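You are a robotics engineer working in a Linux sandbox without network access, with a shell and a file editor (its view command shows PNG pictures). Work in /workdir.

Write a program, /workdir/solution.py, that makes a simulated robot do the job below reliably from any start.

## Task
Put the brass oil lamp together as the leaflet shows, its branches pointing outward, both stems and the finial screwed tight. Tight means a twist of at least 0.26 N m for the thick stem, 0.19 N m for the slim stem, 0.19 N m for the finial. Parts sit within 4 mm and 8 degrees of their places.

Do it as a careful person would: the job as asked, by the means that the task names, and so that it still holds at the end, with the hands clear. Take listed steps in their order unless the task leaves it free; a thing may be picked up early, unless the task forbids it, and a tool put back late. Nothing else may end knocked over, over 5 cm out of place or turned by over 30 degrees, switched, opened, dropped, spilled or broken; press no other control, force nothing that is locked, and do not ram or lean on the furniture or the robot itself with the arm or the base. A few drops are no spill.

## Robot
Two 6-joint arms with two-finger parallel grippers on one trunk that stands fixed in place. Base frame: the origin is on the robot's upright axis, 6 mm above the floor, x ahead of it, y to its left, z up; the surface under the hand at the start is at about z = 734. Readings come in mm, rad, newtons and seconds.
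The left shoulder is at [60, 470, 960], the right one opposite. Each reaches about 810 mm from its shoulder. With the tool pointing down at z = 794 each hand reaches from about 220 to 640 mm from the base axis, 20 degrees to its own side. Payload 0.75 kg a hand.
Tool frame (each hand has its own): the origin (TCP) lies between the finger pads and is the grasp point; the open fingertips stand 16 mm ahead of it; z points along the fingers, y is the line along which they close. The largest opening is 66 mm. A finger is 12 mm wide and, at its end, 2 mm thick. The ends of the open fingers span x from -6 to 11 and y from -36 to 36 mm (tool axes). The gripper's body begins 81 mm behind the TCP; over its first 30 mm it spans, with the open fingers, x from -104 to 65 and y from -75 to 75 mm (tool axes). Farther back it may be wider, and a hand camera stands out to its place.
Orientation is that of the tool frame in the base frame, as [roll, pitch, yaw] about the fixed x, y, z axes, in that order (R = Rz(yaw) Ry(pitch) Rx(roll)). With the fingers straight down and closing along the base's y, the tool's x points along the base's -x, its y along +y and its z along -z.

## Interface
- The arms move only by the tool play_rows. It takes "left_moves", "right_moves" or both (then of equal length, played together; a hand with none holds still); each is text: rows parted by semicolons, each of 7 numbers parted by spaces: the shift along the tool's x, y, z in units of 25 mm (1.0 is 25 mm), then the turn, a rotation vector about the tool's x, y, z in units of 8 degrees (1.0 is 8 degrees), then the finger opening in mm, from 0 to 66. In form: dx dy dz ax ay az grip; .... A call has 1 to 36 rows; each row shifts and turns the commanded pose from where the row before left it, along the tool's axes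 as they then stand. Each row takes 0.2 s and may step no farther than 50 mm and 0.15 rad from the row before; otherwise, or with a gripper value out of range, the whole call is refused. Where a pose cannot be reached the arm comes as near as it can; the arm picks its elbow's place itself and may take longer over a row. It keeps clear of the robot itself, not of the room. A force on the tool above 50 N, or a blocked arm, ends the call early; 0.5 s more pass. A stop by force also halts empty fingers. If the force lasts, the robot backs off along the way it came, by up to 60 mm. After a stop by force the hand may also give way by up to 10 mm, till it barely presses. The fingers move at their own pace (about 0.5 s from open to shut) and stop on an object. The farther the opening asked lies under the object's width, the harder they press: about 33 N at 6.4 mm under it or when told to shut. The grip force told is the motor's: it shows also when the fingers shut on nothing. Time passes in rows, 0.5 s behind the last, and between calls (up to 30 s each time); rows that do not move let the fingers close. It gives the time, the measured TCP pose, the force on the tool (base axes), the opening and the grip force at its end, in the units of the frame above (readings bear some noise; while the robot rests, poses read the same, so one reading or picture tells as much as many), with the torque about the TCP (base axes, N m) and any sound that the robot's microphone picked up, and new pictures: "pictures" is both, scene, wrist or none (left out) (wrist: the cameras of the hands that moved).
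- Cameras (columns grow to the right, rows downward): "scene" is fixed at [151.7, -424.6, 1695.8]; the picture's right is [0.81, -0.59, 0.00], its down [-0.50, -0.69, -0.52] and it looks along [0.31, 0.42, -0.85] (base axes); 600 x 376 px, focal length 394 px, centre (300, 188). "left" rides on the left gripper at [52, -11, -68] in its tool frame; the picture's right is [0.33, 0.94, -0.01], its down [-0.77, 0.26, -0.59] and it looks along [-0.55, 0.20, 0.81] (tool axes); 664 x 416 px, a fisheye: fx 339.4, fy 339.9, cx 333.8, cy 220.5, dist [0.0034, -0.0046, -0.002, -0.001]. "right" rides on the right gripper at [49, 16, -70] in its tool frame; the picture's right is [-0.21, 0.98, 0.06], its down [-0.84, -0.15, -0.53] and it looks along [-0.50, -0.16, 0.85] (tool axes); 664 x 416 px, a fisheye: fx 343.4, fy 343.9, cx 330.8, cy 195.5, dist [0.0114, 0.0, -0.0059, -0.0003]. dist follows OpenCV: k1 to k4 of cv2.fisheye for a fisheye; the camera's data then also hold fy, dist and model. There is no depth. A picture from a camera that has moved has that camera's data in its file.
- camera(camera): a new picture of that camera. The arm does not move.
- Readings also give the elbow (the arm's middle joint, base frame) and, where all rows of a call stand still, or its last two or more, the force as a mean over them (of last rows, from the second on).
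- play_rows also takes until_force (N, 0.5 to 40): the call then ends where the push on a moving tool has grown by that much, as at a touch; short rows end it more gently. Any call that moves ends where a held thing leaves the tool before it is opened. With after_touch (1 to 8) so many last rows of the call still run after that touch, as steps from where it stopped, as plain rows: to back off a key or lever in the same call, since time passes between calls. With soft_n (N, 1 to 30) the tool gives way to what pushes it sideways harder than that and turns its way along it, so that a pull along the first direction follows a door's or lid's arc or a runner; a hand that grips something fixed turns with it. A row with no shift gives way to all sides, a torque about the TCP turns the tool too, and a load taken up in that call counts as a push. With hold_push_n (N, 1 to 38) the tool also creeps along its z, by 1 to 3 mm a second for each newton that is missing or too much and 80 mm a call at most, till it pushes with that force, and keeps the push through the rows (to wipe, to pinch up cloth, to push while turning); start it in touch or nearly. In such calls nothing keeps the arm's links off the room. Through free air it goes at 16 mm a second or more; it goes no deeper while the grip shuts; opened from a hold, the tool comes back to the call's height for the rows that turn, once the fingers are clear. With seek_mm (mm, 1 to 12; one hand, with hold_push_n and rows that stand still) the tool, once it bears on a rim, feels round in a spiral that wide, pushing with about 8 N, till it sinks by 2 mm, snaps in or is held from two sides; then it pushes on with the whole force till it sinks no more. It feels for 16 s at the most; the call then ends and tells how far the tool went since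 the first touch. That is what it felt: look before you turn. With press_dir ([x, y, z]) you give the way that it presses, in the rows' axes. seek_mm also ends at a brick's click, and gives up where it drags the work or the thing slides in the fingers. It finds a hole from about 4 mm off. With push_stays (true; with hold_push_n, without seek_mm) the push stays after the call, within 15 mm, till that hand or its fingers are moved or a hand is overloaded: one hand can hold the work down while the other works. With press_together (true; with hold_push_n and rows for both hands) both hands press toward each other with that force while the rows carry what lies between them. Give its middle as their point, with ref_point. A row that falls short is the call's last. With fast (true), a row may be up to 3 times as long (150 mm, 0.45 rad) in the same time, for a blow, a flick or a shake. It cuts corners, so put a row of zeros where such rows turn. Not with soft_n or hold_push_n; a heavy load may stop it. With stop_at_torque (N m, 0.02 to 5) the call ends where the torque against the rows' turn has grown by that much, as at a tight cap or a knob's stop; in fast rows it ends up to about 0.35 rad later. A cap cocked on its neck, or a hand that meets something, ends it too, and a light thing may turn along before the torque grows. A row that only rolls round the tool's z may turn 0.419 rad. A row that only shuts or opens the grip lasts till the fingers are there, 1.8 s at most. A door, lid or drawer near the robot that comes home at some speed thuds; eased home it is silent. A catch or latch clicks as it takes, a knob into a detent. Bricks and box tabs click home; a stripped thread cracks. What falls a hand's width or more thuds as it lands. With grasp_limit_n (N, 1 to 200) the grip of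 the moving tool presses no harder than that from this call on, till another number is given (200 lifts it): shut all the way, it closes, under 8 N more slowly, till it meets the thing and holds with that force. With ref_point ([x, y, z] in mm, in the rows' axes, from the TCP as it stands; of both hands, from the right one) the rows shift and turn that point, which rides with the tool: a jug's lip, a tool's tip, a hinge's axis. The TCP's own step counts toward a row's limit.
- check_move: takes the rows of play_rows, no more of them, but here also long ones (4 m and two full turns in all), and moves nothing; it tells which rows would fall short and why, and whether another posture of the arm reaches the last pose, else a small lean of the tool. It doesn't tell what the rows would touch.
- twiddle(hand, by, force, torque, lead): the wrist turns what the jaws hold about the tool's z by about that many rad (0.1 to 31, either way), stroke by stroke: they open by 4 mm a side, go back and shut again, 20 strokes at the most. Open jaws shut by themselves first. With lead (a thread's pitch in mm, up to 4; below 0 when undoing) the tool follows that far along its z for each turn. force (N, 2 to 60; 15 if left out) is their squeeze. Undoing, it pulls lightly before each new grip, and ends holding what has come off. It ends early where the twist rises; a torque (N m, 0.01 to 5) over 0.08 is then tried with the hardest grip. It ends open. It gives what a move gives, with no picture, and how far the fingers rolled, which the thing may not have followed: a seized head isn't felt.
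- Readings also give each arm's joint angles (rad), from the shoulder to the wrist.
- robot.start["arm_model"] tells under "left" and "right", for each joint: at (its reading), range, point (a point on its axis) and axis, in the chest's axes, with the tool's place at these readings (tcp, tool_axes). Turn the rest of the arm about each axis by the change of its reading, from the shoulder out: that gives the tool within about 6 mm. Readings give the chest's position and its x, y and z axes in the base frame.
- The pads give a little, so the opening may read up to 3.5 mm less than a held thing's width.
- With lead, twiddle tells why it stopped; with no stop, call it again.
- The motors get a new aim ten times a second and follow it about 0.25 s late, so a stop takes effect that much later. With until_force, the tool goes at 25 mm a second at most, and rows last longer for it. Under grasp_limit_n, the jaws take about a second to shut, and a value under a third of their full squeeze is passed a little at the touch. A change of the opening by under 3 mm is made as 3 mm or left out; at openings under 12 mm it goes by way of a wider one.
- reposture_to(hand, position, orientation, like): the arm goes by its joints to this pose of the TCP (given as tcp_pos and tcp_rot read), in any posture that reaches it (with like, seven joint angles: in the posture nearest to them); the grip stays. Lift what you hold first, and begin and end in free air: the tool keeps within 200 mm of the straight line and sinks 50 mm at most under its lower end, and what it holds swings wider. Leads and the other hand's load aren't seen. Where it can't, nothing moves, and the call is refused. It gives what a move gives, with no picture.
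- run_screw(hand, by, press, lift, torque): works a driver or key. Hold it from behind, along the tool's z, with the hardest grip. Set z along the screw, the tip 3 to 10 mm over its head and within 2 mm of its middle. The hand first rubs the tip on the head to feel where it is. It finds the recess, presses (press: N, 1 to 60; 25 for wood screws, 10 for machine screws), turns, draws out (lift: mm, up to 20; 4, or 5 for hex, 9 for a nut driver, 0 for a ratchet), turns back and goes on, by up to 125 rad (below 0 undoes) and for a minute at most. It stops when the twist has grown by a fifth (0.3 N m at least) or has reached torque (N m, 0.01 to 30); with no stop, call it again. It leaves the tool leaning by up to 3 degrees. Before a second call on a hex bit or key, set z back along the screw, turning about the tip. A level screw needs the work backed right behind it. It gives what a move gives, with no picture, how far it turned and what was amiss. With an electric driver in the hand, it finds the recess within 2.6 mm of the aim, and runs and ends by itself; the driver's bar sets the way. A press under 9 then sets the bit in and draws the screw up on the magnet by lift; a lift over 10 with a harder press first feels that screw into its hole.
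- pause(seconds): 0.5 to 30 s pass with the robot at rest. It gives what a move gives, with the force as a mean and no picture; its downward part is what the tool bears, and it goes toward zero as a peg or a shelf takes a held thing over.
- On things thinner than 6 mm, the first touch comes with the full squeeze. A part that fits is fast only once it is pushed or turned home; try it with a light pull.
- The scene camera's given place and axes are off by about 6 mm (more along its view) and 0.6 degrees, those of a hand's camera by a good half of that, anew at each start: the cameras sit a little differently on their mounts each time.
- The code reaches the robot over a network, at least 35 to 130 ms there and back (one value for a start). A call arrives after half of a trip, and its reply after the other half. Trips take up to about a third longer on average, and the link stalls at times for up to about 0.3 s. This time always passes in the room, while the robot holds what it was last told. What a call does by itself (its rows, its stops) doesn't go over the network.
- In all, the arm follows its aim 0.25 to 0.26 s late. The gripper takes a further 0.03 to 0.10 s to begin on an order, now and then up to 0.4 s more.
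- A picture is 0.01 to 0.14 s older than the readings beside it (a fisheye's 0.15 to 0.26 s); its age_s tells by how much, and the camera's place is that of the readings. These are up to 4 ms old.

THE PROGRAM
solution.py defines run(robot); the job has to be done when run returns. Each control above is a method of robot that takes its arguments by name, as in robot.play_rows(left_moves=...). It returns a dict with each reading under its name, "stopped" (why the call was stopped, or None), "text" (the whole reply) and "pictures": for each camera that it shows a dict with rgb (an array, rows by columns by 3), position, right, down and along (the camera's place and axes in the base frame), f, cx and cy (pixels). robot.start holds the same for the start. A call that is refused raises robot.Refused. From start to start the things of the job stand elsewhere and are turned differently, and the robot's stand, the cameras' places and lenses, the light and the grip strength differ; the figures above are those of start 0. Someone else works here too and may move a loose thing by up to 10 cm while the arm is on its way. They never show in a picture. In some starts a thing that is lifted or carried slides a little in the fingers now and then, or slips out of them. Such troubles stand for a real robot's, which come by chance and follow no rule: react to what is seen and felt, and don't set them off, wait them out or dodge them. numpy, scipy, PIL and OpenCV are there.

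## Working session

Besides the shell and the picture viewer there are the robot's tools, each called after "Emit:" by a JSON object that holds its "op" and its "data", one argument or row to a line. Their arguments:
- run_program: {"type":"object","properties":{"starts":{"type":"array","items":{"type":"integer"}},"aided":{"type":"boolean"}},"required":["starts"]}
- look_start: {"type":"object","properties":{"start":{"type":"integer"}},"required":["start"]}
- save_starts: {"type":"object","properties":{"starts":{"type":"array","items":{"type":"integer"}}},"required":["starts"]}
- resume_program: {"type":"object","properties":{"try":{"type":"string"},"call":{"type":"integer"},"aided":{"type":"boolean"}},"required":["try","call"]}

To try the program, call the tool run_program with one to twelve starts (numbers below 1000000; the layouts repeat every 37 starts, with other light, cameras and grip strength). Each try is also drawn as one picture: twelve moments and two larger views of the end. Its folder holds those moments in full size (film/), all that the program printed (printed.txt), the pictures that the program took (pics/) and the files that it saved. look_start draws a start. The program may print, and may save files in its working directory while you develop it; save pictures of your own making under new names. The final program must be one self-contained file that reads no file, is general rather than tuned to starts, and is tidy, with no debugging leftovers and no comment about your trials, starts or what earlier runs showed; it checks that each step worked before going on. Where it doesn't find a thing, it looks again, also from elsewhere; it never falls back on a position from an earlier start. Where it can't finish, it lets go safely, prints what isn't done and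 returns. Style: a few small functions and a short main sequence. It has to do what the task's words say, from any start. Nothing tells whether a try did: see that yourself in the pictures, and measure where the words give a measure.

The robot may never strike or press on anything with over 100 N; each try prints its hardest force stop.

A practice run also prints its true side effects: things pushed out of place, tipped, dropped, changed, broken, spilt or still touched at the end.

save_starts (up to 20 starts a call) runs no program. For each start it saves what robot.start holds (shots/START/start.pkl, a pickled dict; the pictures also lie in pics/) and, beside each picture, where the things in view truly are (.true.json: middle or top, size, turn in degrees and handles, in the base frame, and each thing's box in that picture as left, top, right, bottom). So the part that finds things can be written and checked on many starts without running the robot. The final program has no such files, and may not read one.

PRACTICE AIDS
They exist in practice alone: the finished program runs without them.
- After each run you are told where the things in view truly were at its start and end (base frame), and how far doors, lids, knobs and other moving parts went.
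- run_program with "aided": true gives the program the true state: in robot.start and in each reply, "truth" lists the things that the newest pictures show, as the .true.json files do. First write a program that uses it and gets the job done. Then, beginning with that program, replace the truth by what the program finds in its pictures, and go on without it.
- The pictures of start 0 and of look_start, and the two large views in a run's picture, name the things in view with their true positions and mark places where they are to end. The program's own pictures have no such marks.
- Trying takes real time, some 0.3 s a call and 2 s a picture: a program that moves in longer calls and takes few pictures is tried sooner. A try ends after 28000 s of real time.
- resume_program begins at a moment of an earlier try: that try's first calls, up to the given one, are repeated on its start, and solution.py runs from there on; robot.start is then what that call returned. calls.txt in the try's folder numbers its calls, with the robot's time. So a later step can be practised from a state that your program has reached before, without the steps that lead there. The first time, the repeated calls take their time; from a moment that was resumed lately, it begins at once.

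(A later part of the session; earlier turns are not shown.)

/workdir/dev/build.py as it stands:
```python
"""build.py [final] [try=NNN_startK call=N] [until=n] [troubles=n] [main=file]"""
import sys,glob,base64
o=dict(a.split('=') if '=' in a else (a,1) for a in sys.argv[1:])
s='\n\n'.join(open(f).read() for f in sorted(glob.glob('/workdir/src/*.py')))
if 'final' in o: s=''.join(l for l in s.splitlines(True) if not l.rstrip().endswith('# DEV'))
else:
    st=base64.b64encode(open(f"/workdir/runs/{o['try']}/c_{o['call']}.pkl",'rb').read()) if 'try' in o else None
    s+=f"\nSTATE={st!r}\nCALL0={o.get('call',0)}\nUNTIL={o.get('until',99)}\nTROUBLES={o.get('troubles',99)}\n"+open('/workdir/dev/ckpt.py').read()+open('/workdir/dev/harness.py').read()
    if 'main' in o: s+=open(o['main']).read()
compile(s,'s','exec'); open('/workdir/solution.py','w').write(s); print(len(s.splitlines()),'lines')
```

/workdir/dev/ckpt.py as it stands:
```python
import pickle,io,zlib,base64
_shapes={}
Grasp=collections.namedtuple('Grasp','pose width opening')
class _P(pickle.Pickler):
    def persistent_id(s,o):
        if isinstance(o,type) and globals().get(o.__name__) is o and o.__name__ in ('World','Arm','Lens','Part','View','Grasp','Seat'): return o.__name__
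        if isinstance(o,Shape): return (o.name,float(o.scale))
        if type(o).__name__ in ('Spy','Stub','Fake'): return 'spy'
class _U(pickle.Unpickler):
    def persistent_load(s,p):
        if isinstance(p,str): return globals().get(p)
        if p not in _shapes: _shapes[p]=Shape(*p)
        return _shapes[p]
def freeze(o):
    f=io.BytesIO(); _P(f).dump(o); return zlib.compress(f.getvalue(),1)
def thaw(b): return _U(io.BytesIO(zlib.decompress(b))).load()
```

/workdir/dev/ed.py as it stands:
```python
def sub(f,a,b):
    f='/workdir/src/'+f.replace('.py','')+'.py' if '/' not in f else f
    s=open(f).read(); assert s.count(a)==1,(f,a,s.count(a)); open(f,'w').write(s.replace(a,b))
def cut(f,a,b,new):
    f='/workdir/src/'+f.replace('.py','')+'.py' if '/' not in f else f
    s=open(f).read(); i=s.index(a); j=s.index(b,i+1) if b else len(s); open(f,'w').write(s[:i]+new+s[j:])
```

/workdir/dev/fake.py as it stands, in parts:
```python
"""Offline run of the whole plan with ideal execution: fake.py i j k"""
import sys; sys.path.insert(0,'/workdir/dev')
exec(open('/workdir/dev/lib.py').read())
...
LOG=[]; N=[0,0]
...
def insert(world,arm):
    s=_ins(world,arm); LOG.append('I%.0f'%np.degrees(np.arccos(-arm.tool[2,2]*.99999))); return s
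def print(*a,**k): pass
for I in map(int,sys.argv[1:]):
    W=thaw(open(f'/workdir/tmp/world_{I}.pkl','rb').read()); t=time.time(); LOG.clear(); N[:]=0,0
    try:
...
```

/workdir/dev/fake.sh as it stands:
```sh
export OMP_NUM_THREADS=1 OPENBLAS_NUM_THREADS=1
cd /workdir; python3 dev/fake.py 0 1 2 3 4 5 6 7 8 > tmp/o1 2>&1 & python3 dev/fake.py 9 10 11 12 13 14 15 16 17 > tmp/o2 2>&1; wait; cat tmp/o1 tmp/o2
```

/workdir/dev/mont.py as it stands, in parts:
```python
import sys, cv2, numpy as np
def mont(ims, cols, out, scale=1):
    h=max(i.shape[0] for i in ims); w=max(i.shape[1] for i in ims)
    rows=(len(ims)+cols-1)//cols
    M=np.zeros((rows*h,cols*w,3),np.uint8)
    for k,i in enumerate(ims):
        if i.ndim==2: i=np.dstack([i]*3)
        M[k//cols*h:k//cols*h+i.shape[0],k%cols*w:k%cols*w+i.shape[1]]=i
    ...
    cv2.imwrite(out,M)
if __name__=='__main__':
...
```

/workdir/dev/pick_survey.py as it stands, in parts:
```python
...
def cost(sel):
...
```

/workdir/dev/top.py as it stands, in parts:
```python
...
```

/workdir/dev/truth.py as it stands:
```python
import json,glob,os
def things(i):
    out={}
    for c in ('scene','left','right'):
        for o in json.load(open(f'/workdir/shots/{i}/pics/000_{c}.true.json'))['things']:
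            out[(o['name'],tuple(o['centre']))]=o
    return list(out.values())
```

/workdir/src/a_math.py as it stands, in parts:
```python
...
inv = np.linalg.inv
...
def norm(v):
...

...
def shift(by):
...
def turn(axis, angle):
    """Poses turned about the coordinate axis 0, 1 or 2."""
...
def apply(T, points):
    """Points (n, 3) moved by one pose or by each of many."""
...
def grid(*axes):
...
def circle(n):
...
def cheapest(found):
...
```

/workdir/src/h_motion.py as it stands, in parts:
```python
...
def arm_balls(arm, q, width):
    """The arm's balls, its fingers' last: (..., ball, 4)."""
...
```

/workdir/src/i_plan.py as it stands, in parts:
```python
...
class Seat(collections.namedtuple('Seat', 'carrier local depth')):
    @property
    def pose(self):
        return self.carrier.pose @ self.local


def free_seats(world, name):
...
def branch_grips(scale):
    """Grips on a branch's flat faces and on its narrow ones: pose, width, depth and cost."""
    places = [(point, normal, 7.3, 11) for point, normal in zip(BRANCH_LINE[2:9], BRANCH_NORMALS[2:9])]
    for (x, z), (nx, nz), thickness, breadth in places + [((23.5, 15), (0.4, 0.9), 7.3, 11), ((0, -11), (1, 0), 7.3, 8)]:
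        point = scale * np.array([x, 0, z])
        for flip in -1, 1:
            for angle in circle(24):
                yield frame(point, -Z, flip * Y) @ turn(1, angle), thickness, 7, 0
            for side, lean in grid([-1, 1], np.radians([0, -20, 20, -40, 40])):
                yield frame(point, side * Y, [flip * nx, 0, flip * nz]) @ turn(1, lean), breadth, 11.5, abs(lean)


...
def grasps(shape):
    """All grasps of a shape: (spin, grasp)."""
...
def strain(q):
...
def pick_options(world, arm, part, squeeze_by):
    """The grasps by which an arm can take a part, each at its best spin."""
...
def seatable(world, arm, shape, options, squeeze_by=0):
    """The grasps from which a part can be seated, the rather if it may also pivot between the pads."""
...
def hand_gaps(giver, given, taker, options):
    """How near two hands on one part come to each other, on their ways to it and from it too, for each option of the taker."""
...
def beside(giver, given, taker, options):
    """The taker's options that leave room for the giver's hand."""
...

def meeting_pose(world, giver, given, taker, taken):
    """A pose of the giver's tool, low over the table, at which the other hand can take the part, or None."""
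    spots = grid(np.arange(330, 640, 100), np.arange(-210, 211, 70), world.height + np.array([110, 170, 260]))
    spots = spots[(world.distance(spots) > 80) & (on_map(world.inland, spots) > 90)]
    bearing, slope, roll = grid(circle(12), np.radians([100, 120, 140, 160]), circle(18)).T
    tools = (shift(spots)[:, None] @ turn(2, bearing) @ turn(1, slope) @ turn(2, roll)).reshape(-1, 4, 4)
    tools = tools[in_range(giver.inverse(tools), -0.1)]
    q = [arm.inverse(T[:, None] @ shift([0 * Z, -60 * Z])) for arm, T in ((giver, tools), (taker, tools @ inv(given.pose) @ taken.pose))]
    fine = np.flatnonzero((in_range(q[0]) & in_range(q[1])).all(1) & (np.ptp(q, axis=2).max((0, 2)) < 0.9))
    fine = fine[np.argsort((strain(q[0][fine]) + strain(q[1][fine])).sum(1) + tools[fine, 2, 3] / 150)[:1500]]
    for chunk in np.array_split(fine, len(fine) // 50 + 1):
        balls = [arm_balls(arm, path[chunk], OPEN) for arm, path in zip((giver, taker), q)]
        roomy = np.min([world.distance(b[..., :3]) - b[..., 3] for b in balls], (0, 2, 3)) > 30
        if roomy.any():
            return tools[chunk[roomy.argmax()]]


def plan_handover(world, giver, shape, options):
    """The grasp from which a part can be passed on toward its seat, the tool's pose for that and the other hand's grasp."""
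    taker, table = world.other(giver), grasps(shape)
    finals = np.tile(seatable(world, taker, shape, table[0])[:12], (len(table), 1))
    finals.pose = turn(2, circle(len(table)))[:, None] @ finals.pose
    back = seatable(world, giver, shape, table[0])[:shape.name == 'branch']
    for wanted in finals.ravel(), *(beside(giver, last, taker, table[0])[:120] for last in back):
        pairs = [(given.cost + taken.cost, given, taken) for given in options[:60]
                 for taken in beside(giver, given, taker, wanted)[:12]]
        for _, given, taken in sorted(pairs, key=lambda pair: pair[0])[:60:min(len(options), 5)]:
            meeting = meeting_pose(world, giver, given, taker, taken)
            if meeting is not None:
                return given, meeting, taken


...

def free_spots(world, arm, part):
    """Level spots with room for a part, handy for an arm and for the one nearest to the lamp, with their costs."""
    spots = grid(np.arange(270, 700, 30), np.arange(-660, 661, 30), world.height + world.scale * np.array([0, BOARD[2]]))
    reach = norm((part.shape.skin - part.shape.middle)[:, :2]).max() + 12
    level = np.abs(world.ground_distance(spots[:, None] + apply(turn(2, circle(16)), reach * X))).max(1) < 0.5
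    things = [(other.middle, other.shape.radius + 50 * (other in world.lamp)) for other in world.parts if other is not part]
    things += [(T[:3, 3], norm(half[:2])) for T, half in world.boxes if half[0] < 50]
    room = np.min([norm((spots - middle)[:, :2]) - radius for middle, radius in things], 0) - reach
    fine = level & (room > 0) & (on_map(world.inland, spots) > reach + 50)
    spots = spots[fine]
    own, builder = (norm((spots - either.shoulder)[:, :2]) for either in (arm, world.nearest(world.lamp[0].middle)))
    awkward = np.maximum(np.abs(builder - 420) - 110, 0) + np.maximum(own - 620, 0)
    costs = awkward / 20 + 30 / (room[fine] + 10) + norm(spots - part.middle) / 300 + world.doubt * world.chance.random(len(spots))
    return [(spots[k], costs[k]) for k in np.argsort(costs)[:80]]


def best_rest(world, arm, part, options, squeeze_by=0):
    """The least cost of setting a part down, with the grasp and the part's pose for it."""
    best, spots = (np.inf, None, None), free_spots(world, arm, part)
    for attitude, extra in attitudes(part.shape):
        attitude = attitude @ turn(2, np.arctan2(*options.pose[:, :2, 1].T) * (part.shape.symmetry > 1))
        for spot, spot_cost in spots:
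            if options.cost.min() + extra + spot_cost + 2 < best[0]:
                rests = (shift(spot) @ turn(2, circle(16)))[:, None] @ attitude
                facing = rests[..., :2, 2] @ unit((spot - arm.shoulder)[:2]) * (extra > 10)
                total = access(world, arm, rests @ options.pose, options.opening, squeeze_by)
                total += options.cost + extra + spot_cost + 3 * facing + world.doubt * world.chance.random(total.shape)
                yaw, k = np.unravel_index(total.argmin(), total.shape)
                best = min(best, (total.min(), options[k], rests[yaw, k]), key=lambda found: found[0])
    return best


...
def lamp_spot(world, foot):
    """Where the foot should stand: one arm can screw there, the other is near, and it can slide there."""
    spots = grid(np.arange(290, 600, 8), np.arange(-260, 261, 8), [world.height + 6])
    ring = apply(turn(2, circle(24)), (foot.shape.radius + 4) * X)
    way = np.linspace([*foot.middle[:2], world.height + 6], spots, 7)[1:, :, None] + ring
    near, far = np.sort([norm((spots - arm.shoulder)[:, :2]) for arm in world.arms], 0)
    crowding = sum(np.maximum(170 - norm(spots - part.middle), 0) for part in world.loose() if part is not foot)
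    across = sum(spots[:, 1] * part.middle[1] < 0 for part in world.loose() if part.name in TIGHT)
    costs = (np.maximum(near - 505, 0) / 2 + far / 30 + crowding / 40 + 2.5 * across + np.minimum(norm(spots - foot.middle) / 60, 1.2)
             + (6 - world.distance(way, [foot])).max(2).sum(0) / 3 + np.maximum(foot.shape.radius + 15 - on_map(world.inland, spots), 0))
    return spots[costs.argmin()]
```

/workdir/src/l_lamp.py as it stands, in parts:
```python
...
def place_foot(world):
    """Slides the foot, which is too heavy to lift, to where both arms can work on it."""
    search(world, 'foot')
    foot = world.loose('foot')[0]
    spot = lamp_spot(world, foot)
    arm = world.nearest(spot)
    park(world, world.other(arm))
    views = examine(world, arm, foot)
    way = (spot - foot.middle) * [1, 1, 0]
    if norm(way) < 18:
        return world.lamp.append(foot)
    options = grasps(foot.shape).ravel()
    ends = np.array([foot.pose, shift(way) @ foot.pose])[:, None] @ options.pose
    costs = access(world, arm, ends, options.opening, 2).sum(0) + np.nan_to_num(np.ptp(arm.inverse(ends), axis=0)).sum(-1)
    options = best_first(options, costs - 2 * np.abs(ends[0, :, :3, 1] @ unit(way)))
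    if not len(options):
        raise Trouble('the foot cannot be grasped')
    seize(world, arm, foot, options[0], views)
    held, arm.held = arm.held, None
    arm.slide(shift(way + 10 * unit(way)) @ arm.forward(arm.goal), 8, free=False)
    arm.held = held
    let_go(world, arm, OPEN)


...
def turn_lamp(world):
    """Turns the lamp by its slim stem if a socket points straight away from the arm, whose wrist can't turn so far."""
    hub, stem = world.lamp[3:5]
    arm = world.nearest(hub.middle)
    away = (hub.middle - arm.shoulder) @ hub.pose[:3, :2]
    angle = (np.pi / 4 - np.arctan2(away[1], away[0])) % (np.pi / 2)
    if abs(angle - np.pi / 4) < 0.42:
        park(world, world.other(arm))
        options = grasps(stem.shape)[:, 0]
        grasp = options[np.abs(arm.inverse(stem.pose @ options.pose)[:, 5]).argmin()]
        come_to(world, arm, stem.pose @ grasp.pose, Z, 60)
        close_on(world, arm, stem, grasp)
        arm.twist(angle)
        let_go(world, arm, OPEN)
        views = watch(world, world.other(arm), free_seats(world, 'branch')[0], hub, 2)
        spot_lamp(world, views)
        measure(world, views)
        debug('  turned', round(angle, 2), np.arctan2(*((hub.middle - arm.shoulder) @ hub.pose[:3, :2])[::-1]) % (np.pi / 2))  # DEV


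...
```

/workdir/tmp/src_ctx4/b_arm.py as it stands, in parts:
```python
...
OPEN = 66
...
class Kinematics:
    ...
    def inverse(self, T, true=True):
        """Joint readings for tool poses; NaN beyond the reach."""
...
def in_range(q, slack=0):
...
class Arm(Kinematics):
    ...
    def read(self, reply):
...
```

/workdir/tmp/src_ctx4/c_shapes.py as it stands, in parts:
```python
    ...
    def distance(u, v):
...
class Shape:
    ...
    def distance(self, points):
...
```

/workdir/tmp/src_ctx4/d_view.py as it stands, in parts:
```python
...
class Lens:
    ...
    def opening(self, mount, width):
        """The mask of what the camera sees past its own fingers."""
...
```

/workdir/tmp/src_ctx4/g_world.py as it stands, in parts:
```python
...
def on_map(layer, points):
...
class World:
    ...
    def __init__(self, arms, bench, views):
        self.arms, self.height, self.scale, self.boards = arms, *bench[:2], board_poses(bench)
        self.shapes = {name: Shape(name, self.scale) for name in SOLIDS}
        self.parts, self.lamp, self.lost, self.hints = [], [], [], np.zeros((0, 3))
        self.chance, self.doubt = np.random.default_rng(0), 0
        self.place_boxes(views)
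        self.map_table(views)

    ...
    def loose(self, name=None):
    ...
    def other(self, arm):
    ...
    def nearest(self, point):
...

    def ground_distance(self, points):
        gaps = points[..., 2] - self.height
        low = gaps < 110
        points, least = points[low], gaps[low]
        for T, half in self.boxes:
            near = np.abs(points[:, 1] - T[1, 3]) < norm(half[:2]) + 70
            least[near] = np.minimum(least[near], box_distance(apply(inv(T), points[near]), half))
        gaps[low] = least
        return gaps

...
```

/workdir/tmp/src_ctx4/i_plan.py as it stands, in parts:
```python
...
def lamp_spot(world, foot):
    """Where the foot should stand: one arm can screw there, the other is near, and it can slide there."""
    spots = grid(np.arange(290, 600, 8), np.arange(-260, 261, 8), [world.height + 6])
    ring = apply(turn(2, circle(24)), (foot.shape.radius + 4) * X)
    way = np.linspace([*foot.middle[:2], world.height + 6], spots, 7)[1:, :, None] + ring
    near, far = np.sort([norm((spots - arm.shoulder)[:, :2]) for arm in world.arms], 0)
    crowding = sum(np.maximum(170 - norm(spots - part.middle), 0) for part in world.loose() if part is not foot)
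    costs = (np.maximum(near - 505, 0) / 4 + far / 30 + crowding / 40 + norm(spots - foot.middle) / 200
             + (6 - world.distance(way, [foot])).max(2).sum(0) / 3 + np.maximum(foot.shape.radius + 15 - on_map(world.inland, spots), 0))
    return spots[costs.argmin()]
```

```bash
cd /workdir && cat > tmp/e.py <<'E'
import sys; sys.path.insert(0,'/workdir/dev')
from ed import *
sub('g_world',"    def ground_distance(self, points):","""    @property
    def builder(self):
        return self.nearest(self.lamp[0].middle)

    def ground_distance(self, points):""")
sub('g_world',"self.chance, self.doubt = np.random.default_rng(0), 0","self.chance, self.doubt, self.site = np.random.default_rng(0), 0, None")
sub('i_plan',"(arm, world.nearest(world.lamp[0].middle))","(arm, world.builder)")
sub('i_plan',"    taker, table = world.other(giver), grasps(shape)\n","    if giver is world.builder and shape.name != 'branch':\n        return None\n    taker, table = world.other(giver), grasps(shape)\n")
sub('i_plan',"np.minimum(norm(spots - foot.middle) / 60, 1.2)","norm(spots - foot.middle) / 200")
sub('l_lamp',"""    spot = lamp_spot(world, foot)
    arm = world.nearest(spot)
""","""    world.site = lamp_spot(world, foot) if world.site is None else world.site
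    arm = world.nearest(world.site + (foot.middle - world.site) / 2)
""")
sub('l_lamp',"way = (spot - foot.middle)","way = (world.site - foot.middle)")
sub('l_lamp',"if norm(way) < 18:","if norm(way) < 14 + 4 * world.doubt:")
sub('l_lamp',"options = grasps(stem.shape)[:, 0]","options = grasps(stem.shape)[:, grasps(stem.shape).cost[0].argmin()]")
sub('l_lamp',"    hub, stem = world.lamp[3:5]\n    arm = world.nearest(hub.middle)\n","    arm, hub, stem = world.builder, *world.lamp[3:5]\n")
sub('/workdir/dev/fake.py',"t=time.time(); LOG","W.site=None; t=time.time(); LOG")
E
python3 tmp/e.py; cd dev; cat > t.py <<'E'
from lib import *
W=thaw(open('../tmp/fake_5_12.pkl','rb').read()); W.doubt=0
g,t=W.arms; p=W.loose('cup')[0]
op=pick_options(W,g,p,0); table=grasps(p.shape)
lean=lambda o:np.degrees(np.arctan2(o.pose[...,2,0],-o.pose[...,2,2])).round()
print(lean(op),op.cost)
f=seatable(W,t,p.shape,table[0]); print(lean(f),f.cost)
finals=np.tile(f,(24,1)); finals.pose=turn(2,circle(24))[:,None]@finals.pose
for o in op[::3]: print(lean(o),o.opening.round(),hand_gaps(g,o,t,finals).max(0).round().astype(int)[:30])
E
python3 t.py
```

```text
[ -0. -10.  10. -20.  20. -30.  30. -40.  40. -50. -60.  -0. -10.  10. -20.  20. -30.  30. -40.  40.  -0. -10.  10. -50. -20.  20. -60. -30.  30. -40.  40. -50.  50.
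 -60.  -0. -10.  10. -20.  20. -30.  30. -40.  40. -50.  50. -60.] [0.97 1.01 1.03 1.17 1.17 1.35 1.35 1.53 1.53 1.71 1.91 2.25 2.29 2.31 2.46 2.46 2.64 2.65 2.82 2.83 2.88 2.93 2.95 3.   3.09 3.09 3.2  3.27 3.27 3.45 3.46 3.63 3.76
 3.83 3.95 4.01 4.02 4.18 4.18 4.37 4.38 4.56 4.58 4.75 4.89 4.94]
[  -0.  -10.   -0.   10.  -10.  -20.   10.   20.  -20.  -30.   20.   30.  -30.   30.  -40.   40.  -40.   40.   -0.  -50.  -10.   50.   -0.  -50.   10.  -10.   50.  -20.
   10.  -60.   20.  -20.   60.  -60.   20.  -30.   60.   30.  -30.  -70.   70.   30.  -40.  -70.   70.   40.  -40.   40.  -80.   80.  -50.  -80.   80.   50.  -50.   50.
   90.  -90.  -60.   60.   90.  -90.  -60.   60. -100.  -70.   70. -100.  -70.   70.  -80.   80.  -80.   80.   90.  -90.   90.  -90.  100.  100. -100. -100. -110. -110.
  100.  100. -110. -110.] [ 0.47  0.61  0.74  0.77  0.87  0.9   1.03  1.15  1.17  1.38  1.42  1.61  1.65  1.88  1.93  2.14  2.2   2.4   2.47  2.55  2.56  2.72  2.74  2.82  2.83  2.83  2.99  3.01
  3.09  3.22  3.26  3.28  3.35  3.49  3.53  3.55  3.62  3.78  3.81  3.93  4.02  4.04  4.15  4.2   4.29  4.35  4.41  4.62  4.67  4.7   4.81  4.94  4.97  4.98  5.07  5.25
  5.39  5.44  5.51  5.64  5.66  5.7   5.78  5.91  6.24  6.25  6.33  6.51  6.51  6.6   7.    7.03  7.27  7.3   7.73  7.77  8.    8.04  8.18  8.45  8.57  8.84  9.12  9.39
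 10.53 10.79 11.45 11.72]
-0.0 63.0 [-93 -68 -93 -64 -68 -55 -64 -39 -55 -63 -39 -31 -63 -31 -61 -20 -61 -21 -91 -37 -68 -17 -91 -37 -64 -68 -17 -52 -64 -17]
-20.0 63.0 [-62 -45 -62 -41 -45 -41 -41 -40 -41 -47 -40 -26 -47 -26 -41 -20 -41 -20 -65 -22 -46 -13 -65 -22 -42 -46 -13 -41 -42 -20]
30.0 63.0 [-30 -32 -30 -26 -32 -27 -26 -25 -27 -26 -25 -29 -24 -26 -14 -16 -14 -16 -30  -8 -29  -9 -29  -8 -26 -29  -9 -23 -26  -6]
-50.0 63.0 [-40 -26 -40 -19 -26 -20 -19 -13 -20 -26 -13  -8 -26  -8 -17  -6 -17  -6 -39  -8 -24  -7 -39  -8 -19 -24  -7 -20 -17  -8]
-10.0 55.0 [-68 -56 -68 -48 -56 -43 -48 -37 -43 -50 -37 -31 -50 -31 -43 -22 -43 -23 -68 -23 -55 -15 -68 -23 -48 -55 -15 -43 -48 -17]
20.0 55.0 [-38 -39 -38 -30 -39 -40 -30 -28 -40 -32 -28 -25 -32 -25 -24 -23 -22 -21 -38 -13 -36 -15 -38 -13 -30 -36 -15 -38 -30  -8]
-40.0 55.0 [-65 -44 -65 -40 -44 -38 -40 -22 -38 -44 -21 -13 -44 -13 -43  -8 -43  -8 -62 -17 -43  -6 -62 -17 -38 -43  -6 -40 -38  -8]
-10.0 63.0 [-68 -55 -68 -47 -55 -45 -47 -35 -45 -49 -35 -29 -49 -29 -42 -21 -42 -20 -67 -24 -55 -13 -67 -24 -46 -55 -14 -43 -46 -21]
-20.0 63.0 [-58 -44 -58 -42 -44 -41 -42 -38 -41 -48 -38 -23 -48 -23 -43 -18 -43 -18 -61 -20 -44 -10 -61 -20 -41 -44 -10 -41 -41 -18]
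-30.0 63.0 [-70 -53 -70 -50 -53 -42 -50 -34 -42 -57 -34 -22 -57 -21 -48 -10 -48 -10 -67 -27 -52  -6 -67 -27 -49 -52  -6 -44 -49 -12]
40.0 63.0 [-22 -23 -21 -21 -23 -21 -18 -22 -22 -13 -22 -13 -11 -13  -7  -7  -7  -7 -20  -5 -23  -6 -20  -5 -22 -22  -6 -18 -19  -6]
-60.0 63.0 [-12 -18 -14  -9 -17 -18  -9  -6 -18 -11  -6  -7 -12  -7  -6  -6  -6  -6 -14  -6 -17  -5 -12  -6  -8 -13  -5 -15  -9  -5]
10.0 55.0 [-64 -45 -64 -38 -45 -42 -38 -32 -42 -45 -32 -27 -45 -24 -35 -20 -35 -20 -64 -17 -46 -14 -64 -17 -39 -46 -14 -40 -39 -13]
-30.0 55.0 [-70 -53 -70 -50 -53 -42 -50 -34 -42 -57 -34 -21 -57 -21 -48 -10 -48 -10 -67 -27 -52  -6 -67 -27 -49 -52  -6 -44 -49 -13]
40.0 55.0 [-22 -23 -21 -19 -23 -21 -19 -20 -21 -11 -20 -13 -12 -13  -7  -7  -7  -7 -21  -5 -23  -6 -20  -5 -19 -22  -6 -20 -19  -6]
-60.0 55.0 [-14 -18 -14  -9 -17 -18  -9  -6 -18 -12  -6  -7 -12  -7  -6  -6  -6  -6 -14  -6 -17  -5 -12  -6  -9 -13  -5 -16  -9  -5]
```

```bash
cd /workdir && cat > tmp/e.py <<'E'
import sys; sys.path.insert(0,'/workdir/dev')
from ed import *
sub('i_plan',"table[0])[:12], (len(table), 1))","table[0])[:60], (len(table), 1))")
E
python3 tmp/e.py; time timeout 570 sh dev/fake.sh
```

```text
0 d=[492, 627] | fo: l23 | fo: | dr: l0 I0 | th: l51@29 S0(330,630) | th: l0@28 I0 | hu: l0 I0 | sl: l40@51 S0(450,390) | sl: l0@49 I0 | br: l0@49 turn r21@71 H14/110 l37@17 I15 | br: r3@36 I90 | br: r3@71 H13/110 l53@17 I15 | br: r3@73 H13/110 l32@23 I0 | cu: r0 I0 | cu: r23 I23 | cu: r40 I40 | cu: r60 I60 | sp: l0 I0 | fi: l52@11 S0(480,359) | fi: l0@11 I0 n=909 sim=1625 cpu=30s
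1 d=[498, 619] | fo: l60 | fo: | dr: l0 I0 | th: l49@30 S0(509,270) | th: l0@29 I0 | hu: l11 I11 | sl: l39@51 S0(510,329) | sl: l0@50 I0 | br: r23@21 I15 | br: r24@51 I86 | br: r4@74 H14/110 l61@17 I15 | br: r8@72 H13/110 l40@23 I0 | cu: r0 I0 | cu: r23 I23 | cu: r40 I40 | cu: r50 I50 | sp: l0 I0 | fi: l60@11 TROUBLE<there is no free way ['set_down', 'set_down', 'come_to', 'travel']> | fi: S0(509,299) l0@11 I0 n=866 sim=1527 cpu=30s
2 d=[491, 629] | fo: l50 | fo: | dr: l18 I2 | th: l51@27 S0(419,540) | th: l0@26 I0 | hu: l0 I0 | sl: l36@17 S90(569,390) | sl: l23@47 S0(570,390) | sl: l0@45 I0 | br: l0@45 turn r14@16 H26/110 l56@64 H24/110 r31@16 I90 | br: r14@68 H17/110 l50@16 I0 | br: r8@68 H18/110 l51@16 I0 | br: r1@68!0 H14/110 l50@16 I0 | cu: r0 I0 | cu: r23 I23 | cu: r40 I40 | cu: r60 I60 | sp: l0 I0 | fi: l49@10 S0(509,299) | fi: l0@10 I0 n=982 sim=1734 cpu=34s
3 d=[498, 610] | fo: l0 | fo: | dr: l11 I11 | th: l40@30 S0(390,569) | th: l0@29 I0 | hu: l0 I0 | sl: l50@50 S0(510,389) | sl: l0@50 I0 | br: l0@50 turn r24@17 I15 | br: r3@71 H13/110 l36@17 I15 | br: r8@73 H14/110 l53@17 I15 | br: r10@18!1 H31/110 l33@69 H54/110 r60@2 TROUBLE<there is no place for the branch ['set_down', 'set_down']> | br: TROUBLE<there is no place for the branch ['set_down', 'set_down']> | br: TROUBLE<there is no place for the branch ['set_down', 'set_down']> | br: TROUBLE<there is no place for the branch ['set_down', 'set_down']> | br: FAILED n=574 sim=1030 cpu=28s
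4 d=[670, 494] | fo: r40 | fo: | dr: r11 I11 | th: r49@29 S0(390,-540) | th: r0@28 I0 | hu: r0 I0 | sl: l13@18 H18/110 r24@48 I3 | br: r0@48 turn l4@61 I90 | br: l3@17 I90 | br: l1@69!-1 H17/110 r57@17 I0 | br: l22@16!-1 H10/170 r31@40 I30 | cu: l23 I23 | cu: l30 I30 | cu: l50 I50 | cu: r26 I40 | sp: r11 I11 | fi: r0@11 I0 n=855 sim=1561 cpu=26s
5 d=[640, 496] | fo: r23 | fo: | dr: r0 I0 | th: l25@33 H6/110 r54@29 I0 | hu: r22@21 S7(539,-570) | hu: r30 I30 | sl: r23@54 S0(510,-390) | sl: r0@50 I0 | br: l38@17 I30 | br: r22@17 I15 | br: r25@17 I30 | br: l24@63!-2 I81 | cu: l0 I0 | cu: l30 I30 | cu: l40 I40 | cu: l0 H8/260 r51 I90 | sp: r0 I0 | fi: l51@10 H5/260 r72@11 I0 n=861 sim=1522 cpu=46s
6 d=[495, 714] | fo: l50 | fo: | dr: l30 I40 | th: l40@28 S0(540,390) | th: l0@27 I0 | hu: l36 I40 | sl: l30@49 S0(510,330) | sl: l0@47 I0 | br: r38@29 I30 | br: r3@17 H35/170 l70@66 TROUBLE<there is no place for the branch ['set_down', 'set_down']> | br: TROUBLE<there is no place for the branch ['set_down', 'set_down']> | br: TROUBLE<there is no place for the branch ['set_down', 'set_down']> | br: TROUBLE<there is no place for the branch ['set_down', 'set_down']> | br: FAILED n=384 sim=683 cpu=22s
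7 d=[495, 571] | fo: l0 | fo: | dr: l0 I0 | th: l31@29 S0(360,570) | th: l0@27 I0 | hu: l0 I0 | sl: l50@48 S0(479,450) | sl: l0@47 I0 | br: l0@47 turn r39@16 I15 | br: r22@34 I74 | br: r3@68 H16/110 l31@17 I0 | br: r4@68 H16/110 l30@17 I0 | cu: r0 I0 | cu: r11 I11 | cu: r23 I23 | cu: r40 I40 | sp: l0 I0 | fi: l50@10 S0(510,270) | fi: l0@11 I0 n=886 sim=1507 cpu=27s
8 d=[496, 641] | fo: l23 | fo: | dr: l0 I0 | th: l0@26 I0 | hu: l0 I0 | sl: l31@49 S0(479,390) | sl: l0@45 I0 | br: l0@45 turn r23@15 I30 | br: r3@67 H14/110 l32@16 I0 | br: r3@67 H14/110 l33@16 I0 | br: - | cu: r11 I11 | cu: r23 I23 | cu: r40 I40 | cu: r60 I60 | sp: l0 I0 | fi: l48@10 S0(509,329) | fi: l0@10 I0 n=809 sim=1424 cpu=25s
9 d=[669, 497] | fo: r30 | fo: | dr: l25 I40 | th: l12@31 H5/110 r41@27 I0 | hu: l40 I40 | sl: l51@48 S0(510,0) | sl: r30@48 S0(539,-239) | sl: r0@47 I0 | br: r7@17 I1 | br: r21@64 I81 | br: r20@68!0 S90(510,-660) | br: r0@0 H32/110 l38@67 H35/110 r59@17 I0 | br: - | cu: r0 I0 | cu: r0 I0 | cu: r11 I11 | cu: r23 I23 | sp: l40 I40 | fi: l22@4 H5/170 r40@11 I0 n=869 sim=1600 cpu=41s
10 d=[494, 623] | fo: l23 | fo: | dr: l0 I0 | th: l39@27 S0(360,570) | th: l0@26 I0 | hu: l0 I0 | sl: l24@50!1 S90(569,330) | sl: l40@46 S0(570,330) | sl: l0@45 I0 | br: l0@45 turn r11@16 I16 | br: r10@16 H30/170 l86@57 H20/170 r70@18 I45 | br: r1@20 H34/170 l88@68 TROUBLE<there is no place for the branch ['set_down', 'set_down']> | br: TROUBLE<there is no place for the branch ['set_down', 'set_down']> | br: TROUBLE<there is no place for the branch ['set_down', 'set_down']> | br: TROUBLE<there is no place for the branch ['set_down', 'set_down']> | br: FAILED n=528 sim=940 cpu=29s
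11 d=[495, 642] | fo: l23 | fo: | dr: l0 I0 | th: l49@30 S0(480,420) | th: l0@29 I0 | hu: l0 I0 | sl: l31@52 S0(479,360) | sl: l0@50 I0 | br: l0@50 turn r25@17 I30 | br: r41@25 I45 | br: r4@72 H14/110 l50@17 I15 | br: r27@37!-4 H5/110 l74@18 I0 | cu: r11 I11 | cu: r30 I30 | cu: r50 I50 | cu: r0 H6/260 l51 I90 | sp: l0 I0 | fi: l48@11 S0(510,330) | fi: l0@11 I0 n=909 sim=1616 cpu=43s
12 d=[503, 572] | fo: l0 | fo: | dr: l8 I21 | th: l29@27 S0(449,269) | th: l0@25 I0 | hu: l0 I0 | sl: l40@45 S0(540,419) | sl: l0@44 I0 | br: l0@44 turn r22@31 I74 | br: r2@66 H13/110 l50@16 I0 | br: r19@55 H13/110 l30@16 I0 | br: r4@66 H13/110 l31@16 I0 | cu: r0 I0 | cu: r11 I11 | cu: r23 I23 | cu: r34 I40 | sp: l11 I11 | fi: l45@10 S0(480,389) | fi: l0@10 I0 n=909 sim=1572 cpu=32s
13 d=[687, 493] | fo: r50 | fo: | dr: l40 I40 | th: l41@32 H7/110 r72@27 I0 | hu: l40 I40 | sl: l12@18 H8/110 r27@47 I0 | br: r0@47 turn r24@33 I74 | br: r22@63 I81 | br: r3@36 H7/110 l52@67 H34/170 r40@16 I0 | br: - | cu: r0 I0 | cu: r0 I0 | cu: r11 I11 | cu: r11 I11 | sp: l40 I40 | fi: l41@10 H3/260 r69@10 I0 n=825 sim=1574 cpu=33s
14 d=[495, 693] | fo: l30 | fo: | dr: l11 I11 | th: l31@30 S0(540,480) | th: l0@28 I0 | hu: l0 I0 | sl: l30@51 S0(389,630) | sl: l0@49 I0 | br: l0@49 turn r26@19 H8/170 l72@44 I30 | br: r22@35 I74 | br: r3@55 H15/110 l34@17 I0 | br: r24@44!1 H3/110 l67@17 I0 | cu: r30 I30 | cu: l30 I30 | cu: r40 I40 | cu: r8 I60 | sp: l0 I0 | fi: l38@14 S0(510,389) | fi: l0@11 I0 n=916 sim=1696 cpu=32s
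15 d=[499, 593] | fo: l0 | fo: | dr: l0 I0 | th: l49@30 S0(389,390) | th: l0@29 I0 | hu: l0 I0 | sl: l18@54 S90(540,540) | sl: l42@55 S0(540,540) | sl: l0@50 I0 | br: l0@50 turn r40@42 I77 | br: r37@21 I30 | br: r3@72 H14/110 l61@17 I15 | br: r2@74 H13/110 l64@23 I0 | cu: r0 I0 | cu: r23 I23 | cu: r30 I30 | cu: r60 I60 | sp: l0 I0 | fi: l38@11 S11(419,359) | fi: l0@11 I0 n=913 sim=1560 cpu=30s
16 d=[699, 493] | fo: r60 | fo: | dr: l40 I40 | th: l41@30 H5/110 r72@25 I0 | hu: l50 I50 | sl: l50@45 S0(419,30) | sl: r23@45 S0(539,-269) | sl: r0@44 I0 | br: r10@16 I1 | br: r13@58 H20/170 l43@15 I45 | br: r6@16 H25/170 l58@62 H30/170 r36@19 I15 | br: r4@16!-2 H26/170 l46@62 H28/170 r55@1 I15 | cu: r0 I0 | cu: r0 I0 | cu: r0 I0 | cu: r23 I23 | sp: l40 I40 | fi: l54@10 S0(419,60) | fi: r40@10 S0(569,-329) | fi: r0@10 I0 n=999 sim=1858 cpu=42s
17 d=[495, 642] | fo: l60 | fo: | dr: l0 I0 | th: l50@27 S0(570,540) | th: l0@26 I0 | hu: l0 I0 | sl: l49@47 S0(420,569) | sl: l0@46 I0 | br: l0@46 turn r38@15 I30 | br: r5@61 H12/110 l57@16 I0 | br: r16@0!1 H11/110 l51@16 I0 | br: r22@43 H15/110 l44@16 I0 | cu: r11 I11 | cu: r30 I30 | cu: r50 I50 | cu: r60 I60 | sp: l0 I0 | fi: l1@10 S100(509,299) | fi: l42@10 S11(540,299) | fi: l0@10 I0 n=936 sim=1679 cpu=37s
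real	5m20.148s
user	9m14.874s
sys	0m26.227s
```

```bash
cd /workdir && cat > tmp/e.py <<'E'
import sys; sys.path.insert(0,'/workdir/dev')
from ed import *
cut('i_plan','def meeting_pose','def free_spots','''def ease(world, arm, tools):
    """The cost of holding a hand out in each pose; infinite where it has too little room or can't draw back."""
    q = arm.inverse(tools[:, None] @ shift([0 * Z, -60 * Z]))
    fine = in_range(q, -0.05).all(1) & (np.ptp(q, axis=1).max(1) < 0.9)
    for chunk in np.array_split(np.flatnonzero(fine), fine.sum() // 1000 + 1):
        balls = arm_balls(arm, q[chunk], OPEN)
        fine[chunk] = (world.distance(balls[..., :3]) - balls[..., 3] > 25).all((1, 2))
    return np.where(fine, strain(q).mean(1), np.inf)


def offers(world, giver):
    """Poses of a tool, low over the table, in which it can hold a part out to the other hand, and their costs."""
    spots = grid(np.arange(330, 640, 75), np.arange(-240, 241, 80), world.height + np.array([110, 170, 260]))
    spots = spots[(world.distance(spots) > 80) & (on_map(world.inland, spots) > 90)]
    bearing, slope, roll = grid(circle(12), np.radians([80, 100, 120, 140, 160]), circle(18)).T
    tools = (shift(spots)[:, None] @ turn(2, bearing) @ turn(1, slope) @ turn(2, roll)).reshape(-1, 4, 4)
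    costs = ease(world, giver, tools) + (tools[:, 2, 3] - world.height) / 100
    return tools[np.isfinite(costs)], costs[np.isfinite(costs)]


def plan_handover(world, giver, shape, options):
    """The grasp from which a part can be passed on toward its seat, the tool's pose for that and the other hand's grasp."""
    if giver is world.builder and shape.name != 'branch':
        return None
    taker, table, (tools, tool_costs) = world.other(giver), grasps(shape), offers(world, giver)
    finals = np.tile(seatable(world, taker, shape, table[0])[:60], (len(table), 1))
    finals.pose = turn(2, circle(len(table)))[:, None] @ finals.pose
    back = seatable(world, giver, shape, table[0])[:giver is world.builder]
    for wanted in finals.ravel(), *(beside(giver, last, taker, table[0])[:120] for last in back):
        pairs = [(given.cost + taken.cost, given, taken) for given in options[:60] for taken in beside(giver, given, taker, wanted)[:60]]
        pairs, found = sorted(pairs, key=lambda pair: pair[0]), []
        for cost, given, taken in pairs[:20] + pairs[20::len(pairs) // 150 + 1]:
            costs = tool_costs + ease(world, taker, tools @ (inv(given.pose) @ taken.pose)) if len(found) < 6 else np.inf
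            if np.isfinite(costs).any():
                found.append((cost + costs.min(), (given, tools[costs.argmin()], taken)))
        if found:
            return cheapest(found)


def attitudes(shape, options):
    """The ways to set a part down from each grasp, lowest point at height 0, and their costs; the last ones let it topple."""
    if shape.name == 'branch':
        turns = [(turn(1, 0.13), 0), (turn(0, np.pi / 2), 0), (turn(0, -np.pi / 2), 0)]
    else:
        tilts = [(np.radians(tilt), 20) for tilt in shape.tilts[1:]] + [(0.2, 2)] * (shape.name == 'finial')
        turns = [(pose(), 0)] + [(turn(1, side * tilt), cost) for tilt, cost in tilts for side in (-1, 1)]
    turns = [(T @ turn(2, np.arctan2(*options.pose[:, :2, 1].T) * (shape.symmetry > 1)), cost) for T, cost in turns]
    for T, cost in turns + [(turn(0, np.pi + lean) @ inv(options.pose), 60) for lean in (-0.7, 0.7, 0)]:
        yield shift(-np.c_[apply(T, shape.middle)[:, :2], apply(T, shape.skin)[..., 2].min(1)]) @ T, cost


''')
sub('i_plan',"""attitudes(part.shape):
        attitude = attitude @ turn(2, np.arctan2(*options.pose[:, :2, 1].T) * (part.shape.symmetry > 1))
""","""attitudes(part.shape, options):
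""")
E
python3 tmp/e.py; export OMP_NUM_THREADS=1; python3 dev/fake.py 3 6 13 > tmp/o1 & python3 dev/fake.py 10 16 >tmp/o2; wait; cat tmp/o1 tmp/o2; python3 dev/build.py try=026_start0 call=842 until=14 troubles=3
```

```text
3 d=[498, 610] | fo: l0 | fo: | dr: l11 I11 | th: l40@30 S0(390,569) | th: l0@29 I0 | hu: l0 I0 | sl: l50@50 S0(510,389) | sl: l0@50 I0 | br: l0@50 turn r24@17 I15 | br: r3@71 H13/110 l36@17 I15 | br: r8@73 H14/110 l51@17 I15 | br: r10@18!1 S90(510,-60) | br: r0@0 H8/110 l50@23 I0 | cu: r0 I0 | cu: r23 I23 | cu: r40 I40 | cu: r8 I59 | sp: l0 I0 | fi: l31@11 S11(450,269) | fi: l0@11 I0 n=936 sim=1671 cpu=43s
6 d=[495, 714] | fo: l50 | fo: | dr: l30 I40 | th: l40@28 S0(540,390) | th: l0@27 I0 | hu: l36 I40 | sl: l30@49 S0(510,330) | sl: l0@47 I0 | br: r38@29 I30 | br: r14@17 S7(450,-90) | br: r38@-0 H15/110 l59@21 I30 | br: r26@30 S90(450,-89) | br: r0@68 H16/110 l39@17 I0 | br: r20@0!-1 H12/110 l81@17 I0 | cu: r30 I30 | cu: r50 I50 | cu: r60 I60 | cu: r0 H6/110 l73 I90 | sp: l11 I11 | fi: l59@14!-5 S0(570,359) | fi: l0@11 I0 n=965 sim=1750 cpu=55s
13 d=[687, 493] | fo: r50 | fo: | dr: l40 I40 | th: l41@32 H7/110 r50@27 I0 | hu: l40 I40 | sl: l12@18 H8/110 r27@47 I0 | br: r0@47 turn r24@33 I74 | br: r22@63 I81 | br: r3@36 H7/110 l52@67 H33/110 r49@16 I15 | br: - | cu: r0 I0 | cu: r0 I0 | cu: r11 I11 | cu: r11 I11 | sp: l40 I40 | fi: l41@10 H3/170 r40@10 I0 n=825 sim=1572 cpu=37s
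10 d=[494, 623] | fo: l23 | fo: | dr: l0 I0 | th: l39@27 S0(360,570) | th: l0@26 I0 | hu: l0 I0 | sl: l24@50!1 S90(569,330) | sl: l40@46 S0(570,330) | sl: l0@45 I0 | br: l0@45 turn r11@16 I16 | br: r24@16 S7(510,-59) | br: r45@18 I45 | br: r22@20 S7(510,-59) | br: r22@20 S7(510,-59) | br: r22@16 S7(510,-29) | br: r22@16 S7(510,-60) | br: r22@28 S7(480,-89) | br: r37@19 S7(510,-29) | br: l53@21 TROUBLE<the branch has shifted in the hand ['insert', 'insert']> | br: S7(449,569) l8@21 I1 | br: r3@67 H14/110 l50@16 I0 | cu: r0 I0 | cu: r23 I23 | cu: r40 I40 | cu: r40 I40 | sp: l0 I0 | fi: l43@10 S0(569,420) | fi: l0@10 I0 n=1125 sim=1890 cpu=60s
16 d=[699, 493] | fo: r60 | fo: | dr: l40 I40 | th: l41@30 H5/110 r70@25 I0 | hu: l50 I50 | sl: l50@45 S0(419,30) | sl: r23@45 S0(539,-269) | sl: r0@44 I0 | br: r10@16 I1 | br: r26@57 H20/110 l48@15 I45 | br: r6@16 H25/110 l57@64 H32/110 r45@16 I0 | br: r4@16!-2 H25/110 l57@64 H32/110 r45@16 I0 | cu: r0 I0 | cu: r0 I0 | cu: r0 I0 | cu: r23 I23 | sp: l40 I40 | fi: l54@10 S0(419,60) | fi: r40@10 S0(569,-329) | fi: r0@10 I0 n=999 sim=1854 cpu=54s
1880 lines
```

```bash
cd /workdir && cat > tmp/e.py <<'E'
import sys; sys.path.insert(0,'/workdir/dev')
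from ed import *
sub('i_plan',"turn(1, angle), thickness, 7, 0","turn(1, angle), thickness, 7 if z > 0 else 11.5, z < 0")
E
python3 tmp/e.py; export OMP_NUM_THREADS=1; python3 dev/fake.py 6 > tmp/o1 & python3 dev/fake.py 10 >tmp/o2; wait; cat tmp/o1 tmp/o2; python3 dev/build.py try=026_start0 call=842 until=14 troubles=3
```

```text
6 d=[495, 714] | fo: l50 | fo: | dr: l30 I40 | th: l40@28 S0(540,390) | th: l0@27 I0 | hu: l36 I40 | sl: l30@49 S0(510,330) | sl: l0@47 I0 | br: r38@29 I30 | br: r14@17 S7(450,-90) | br: r38@-3 H16/110 l59@21 I30 | br: r26@30 S90(450,-89) | br: r0@68 H16/110 l39@17 I0 | br: r20@0!-1 H12/110 l81@17 I0 | cu: r30 I30 | cu: r50 I50 | cu: r60 I60 | cu: r0 H6/110 l73 I90 | sp: l11 I11 | fi: l59@14!-5 S0(570,359) | fi: l0@11 I0 n=965 sim=1748 cpu=56s
10 d=[494, 623] | fo: l23 | fo: | dr: l0 I0 | th: l39@27 S0(360,570) | th: l0@26 I0 | hu: l0 I0 | sl: l24@50!1 S90(569,330) | sl: l40@46 S0(570,330) | sl: l0@45 I0 | br: l0@45 turn r11@16 I16 | br: r24@16 S7(510,-59) | br: r45@18 I45 | br: r22@20 S7(510,-59) | br: r22@20 S7(510,-59) | br: r3@67 H14/110 l50@16 I0 | br: r22@16 H16/110 l36@58 I82 | cu: r0 I0 | cu: r23 I23 | cu: r40 I40 | cu: r40 I40 | sp: l0 I0 | fi: l43@10 S0(569,420) | fi: l0@10 I0 n=994 sim=1718 cpu=46s
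1880 lines
```

Emit:
{"op": "resume_program", "data": {
  "try": "026_start0",
  "call": 842,
  "aided": true
}}

```text
start 0: the program ran to its end; ended at 2002 s after 370 calls; force stops 1, the hardest at 50 N; side effects: the hand isn't clear of lamp bowl; picture: runs/028_start0/film.png
truly, at the start (base frame, mm): lamp foot middle [482.0, 23.0, 766.0], turned -68.0 degrees; drip dish middle [561.0, 451.0, 757.0], turned 36.0 degrees; lamp hub middle [417.0, 498.0, 759.0], turned -95.0 degrees; spouted oil dish middle [569.0, 333.0, 757.0], turned -70.0 degrees; lamp branch middle [359.0, -287.0, 752.0], turned 5.0 degrees; oil cup middle [357.0, -231.0, 763.0], turned -176.0 degrees; lamp branch middle [484.0, -286.0, 753.0], turned -79.0 degrees; oil cup middle [448.0, -210.0, 763.0], turned 23.0 degrees; lamp branch middle [498.0, -422.0, 741.0], turned 178.0 degrees; oil cup middle [522.0, -144.0, 763.0], turned 25.0 degrees; lamp branch middle [584.0, -301.0, 753.0], turned 83.0 degrees; oil cup middle [587.0, -180.0, 763.0], turned -43.0 degrees; thick stem middle [298.0, 405.0, 765.0], turned 165.0 degrees; slim stem middle [439.0, 349.0, 760.0], turned 37.0 degrees; finial middle [397.0, 276.0, 758.0], turned -60.0 degrees; stem board middle [439.0, 381.0, 746.0], turned -92.0 degrees
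truly, at the end (base frame, mm): lamp foot middle [374.0, 91.0, 766.0], turned -112.0 degrees; drip dish middle [375.0, 91.0, 780.0], turned 95.0 degrees; lamp hub middle [375.0, 91.0, 859.0], turned -90.0 degrees; spouted oil dish middle [372.0, 92.0, 953.0], turned -105.0 degrees; lamp branch middle [315.0, 92.0, 869.0], turned 180.0 degrees; oil cup middle [276.0, 92.0, 895.0], turned -34.0 degrees; lamp branch middle [435.0, 90.0, 869.0], turned 0.0 degrees; oil cup middle [374.0, -8.0, 895.0], turned 14.0 degrees; lamp branch middle [375.0, 151.0, 869.0], turned 90.0 degrees; oil cup middle [474.0, 90.0, 895.0], turned 109.0 degrees; lamp branch middle [374.0, 31.0, 869.0], turned -90.0 degrees; oil cup middle [375.0, 190.0, 895.0], turned -11.0 degrees; thick stem middle [374.0, 91.0, 835.0], turned -147.0 degrees; slim stem middle [374.0, 91.0, 921.0], turned -141.0 degrees; finial middle [397.0, 276.0, 758.0], turned -60.0 degrees; stem board middle [439.0, 381.0, 746.0], turned -92.0 degrees
2.8] tilt 0.0> width 43.6 45.1 tool z [ 0.76 -0.13 -0.64] at [-4.  1. 32.]
1086   in hand [-0.03 -0.27 -0.22  0.   -0.01 -0.02] off [-0.16 -0.92 26.4  -0.01 -0.01] like 0.87 lamp [381.23  88.77 733.66]
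1092    creep -0.8,0.2,3.8 0.7,-1.4,-2.1
1096   sunk [ 0.34 -0.82 -1.64]
1100   in hand [ 0.03  0.41  0.32 -0.    0.01  0.  ] off [-0.66 -0.02 -0.44 -0.02  0.01] like 0.95 lamp [380.74  88.53 733.69]
1109   accept cup [ 0.62 -0.65 -0.   -0.02 -0.01 -0.  ] 0.74 lamp [382.18  88.35 733.58]
== 1109 cup t=1839 real=514
1116   confirm <cup [ 591.8 -181.9  763. ] tilt 0.0> 0.96 0.88
1119   confirm <cup [ 591.9 -181.8  763.2] tilt 0.0> 0.98 0.94
1127    creep -4.0,-0.9,1.7 -0.1,-0.0,0.0
1128   seize right <cup [ 591.9 -181.8  763.2] tilt 0.0> width 44.6 45.1 tool z [ 0.87 -0.01 -0.5 ] at [-5.  0. 31.]
1139   in hand [-1.04 -0.41  1.17  0.    0.01 -0.01] off [ 1.58 -5.12 28.82 -0.01  0.01] like 0.95 lamp [383.7   88.45 733.8 ]
1143    creep 0.2,0.2,6.3 0.5,1.1,2.4
1145   sunk [ 0.13  0.54 -1.15]
1149   in hand [ 0.39  0.7  -0.22 -0.    0.01  0.  ] off [-0.02  0.61  0.09  0.01  0.  ] like 0.96 lamp [383.76  88.08 734.1 ]
1158   accept cup [ 1.9  -1.33 -0.13  0.02  0.01  0.  ] 0.8 lamp [382.76  88.4  734.33]
== 1158 spouted dish t=1918 real=602
1165   confirm <spouted dish [579.2 332.  756.1] tilt 0.0> 0.91 0.85
1168   confirm <spouted dish [578.8 331.8 756. ] tilt 0.0> 0.93 0.79
1176    creep -1.5,0.7,1.8 -0.6,0.6,0.4
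1177   seize left <spouted dish [578.8 331.8 756. ] tilt 0.0> width 27.4 27.3 tool z [-0. -0. -1.] at [-1. -2. 24.]
1190   in hand [-0.62  0.16  0.58  0.01  0.01  0.01] off [ 0.37  1.82 44.24  0.01  0.  ] like 0.88 lamp [379.7   90.37 730.78]
1195    creep -1.2,-0.5,2.3 -0.1,0.1,0.7
1203   sunk [-0.96 -0.04 -2.76]
1207   in hand [-0.09 -0.05 -0.69 -0.01  0.01  0.  ] off [-0.4  -0.97 -2.32  0.01 -0.  ] like 0.00 lamp [380.79  89.54 731.05]
  >> 1212 play_rows right hand out of reach, approached as far as the arm can: row 9 (row 9: the arm would meet the robot's body; short by 28.0 mm and 0.087 rad) | stops so far: 1, the hardest at 50 N | stopped in row 10 (right hand): the force on the tool passed its li
spouted dish: stopped in row 10 (right hand): the force on the tool passed its limit at 50 N (the readings are from after the stop) (hand on the robot's body); the commanded pose is now the measured one; trying again
   at 1212 ['mount', 'accept', 'watch', 'look_around', 'look', 'go', 'follow', 'play']
== 1212 finial t=2002 real=714
END 1212 2002.2 714
```

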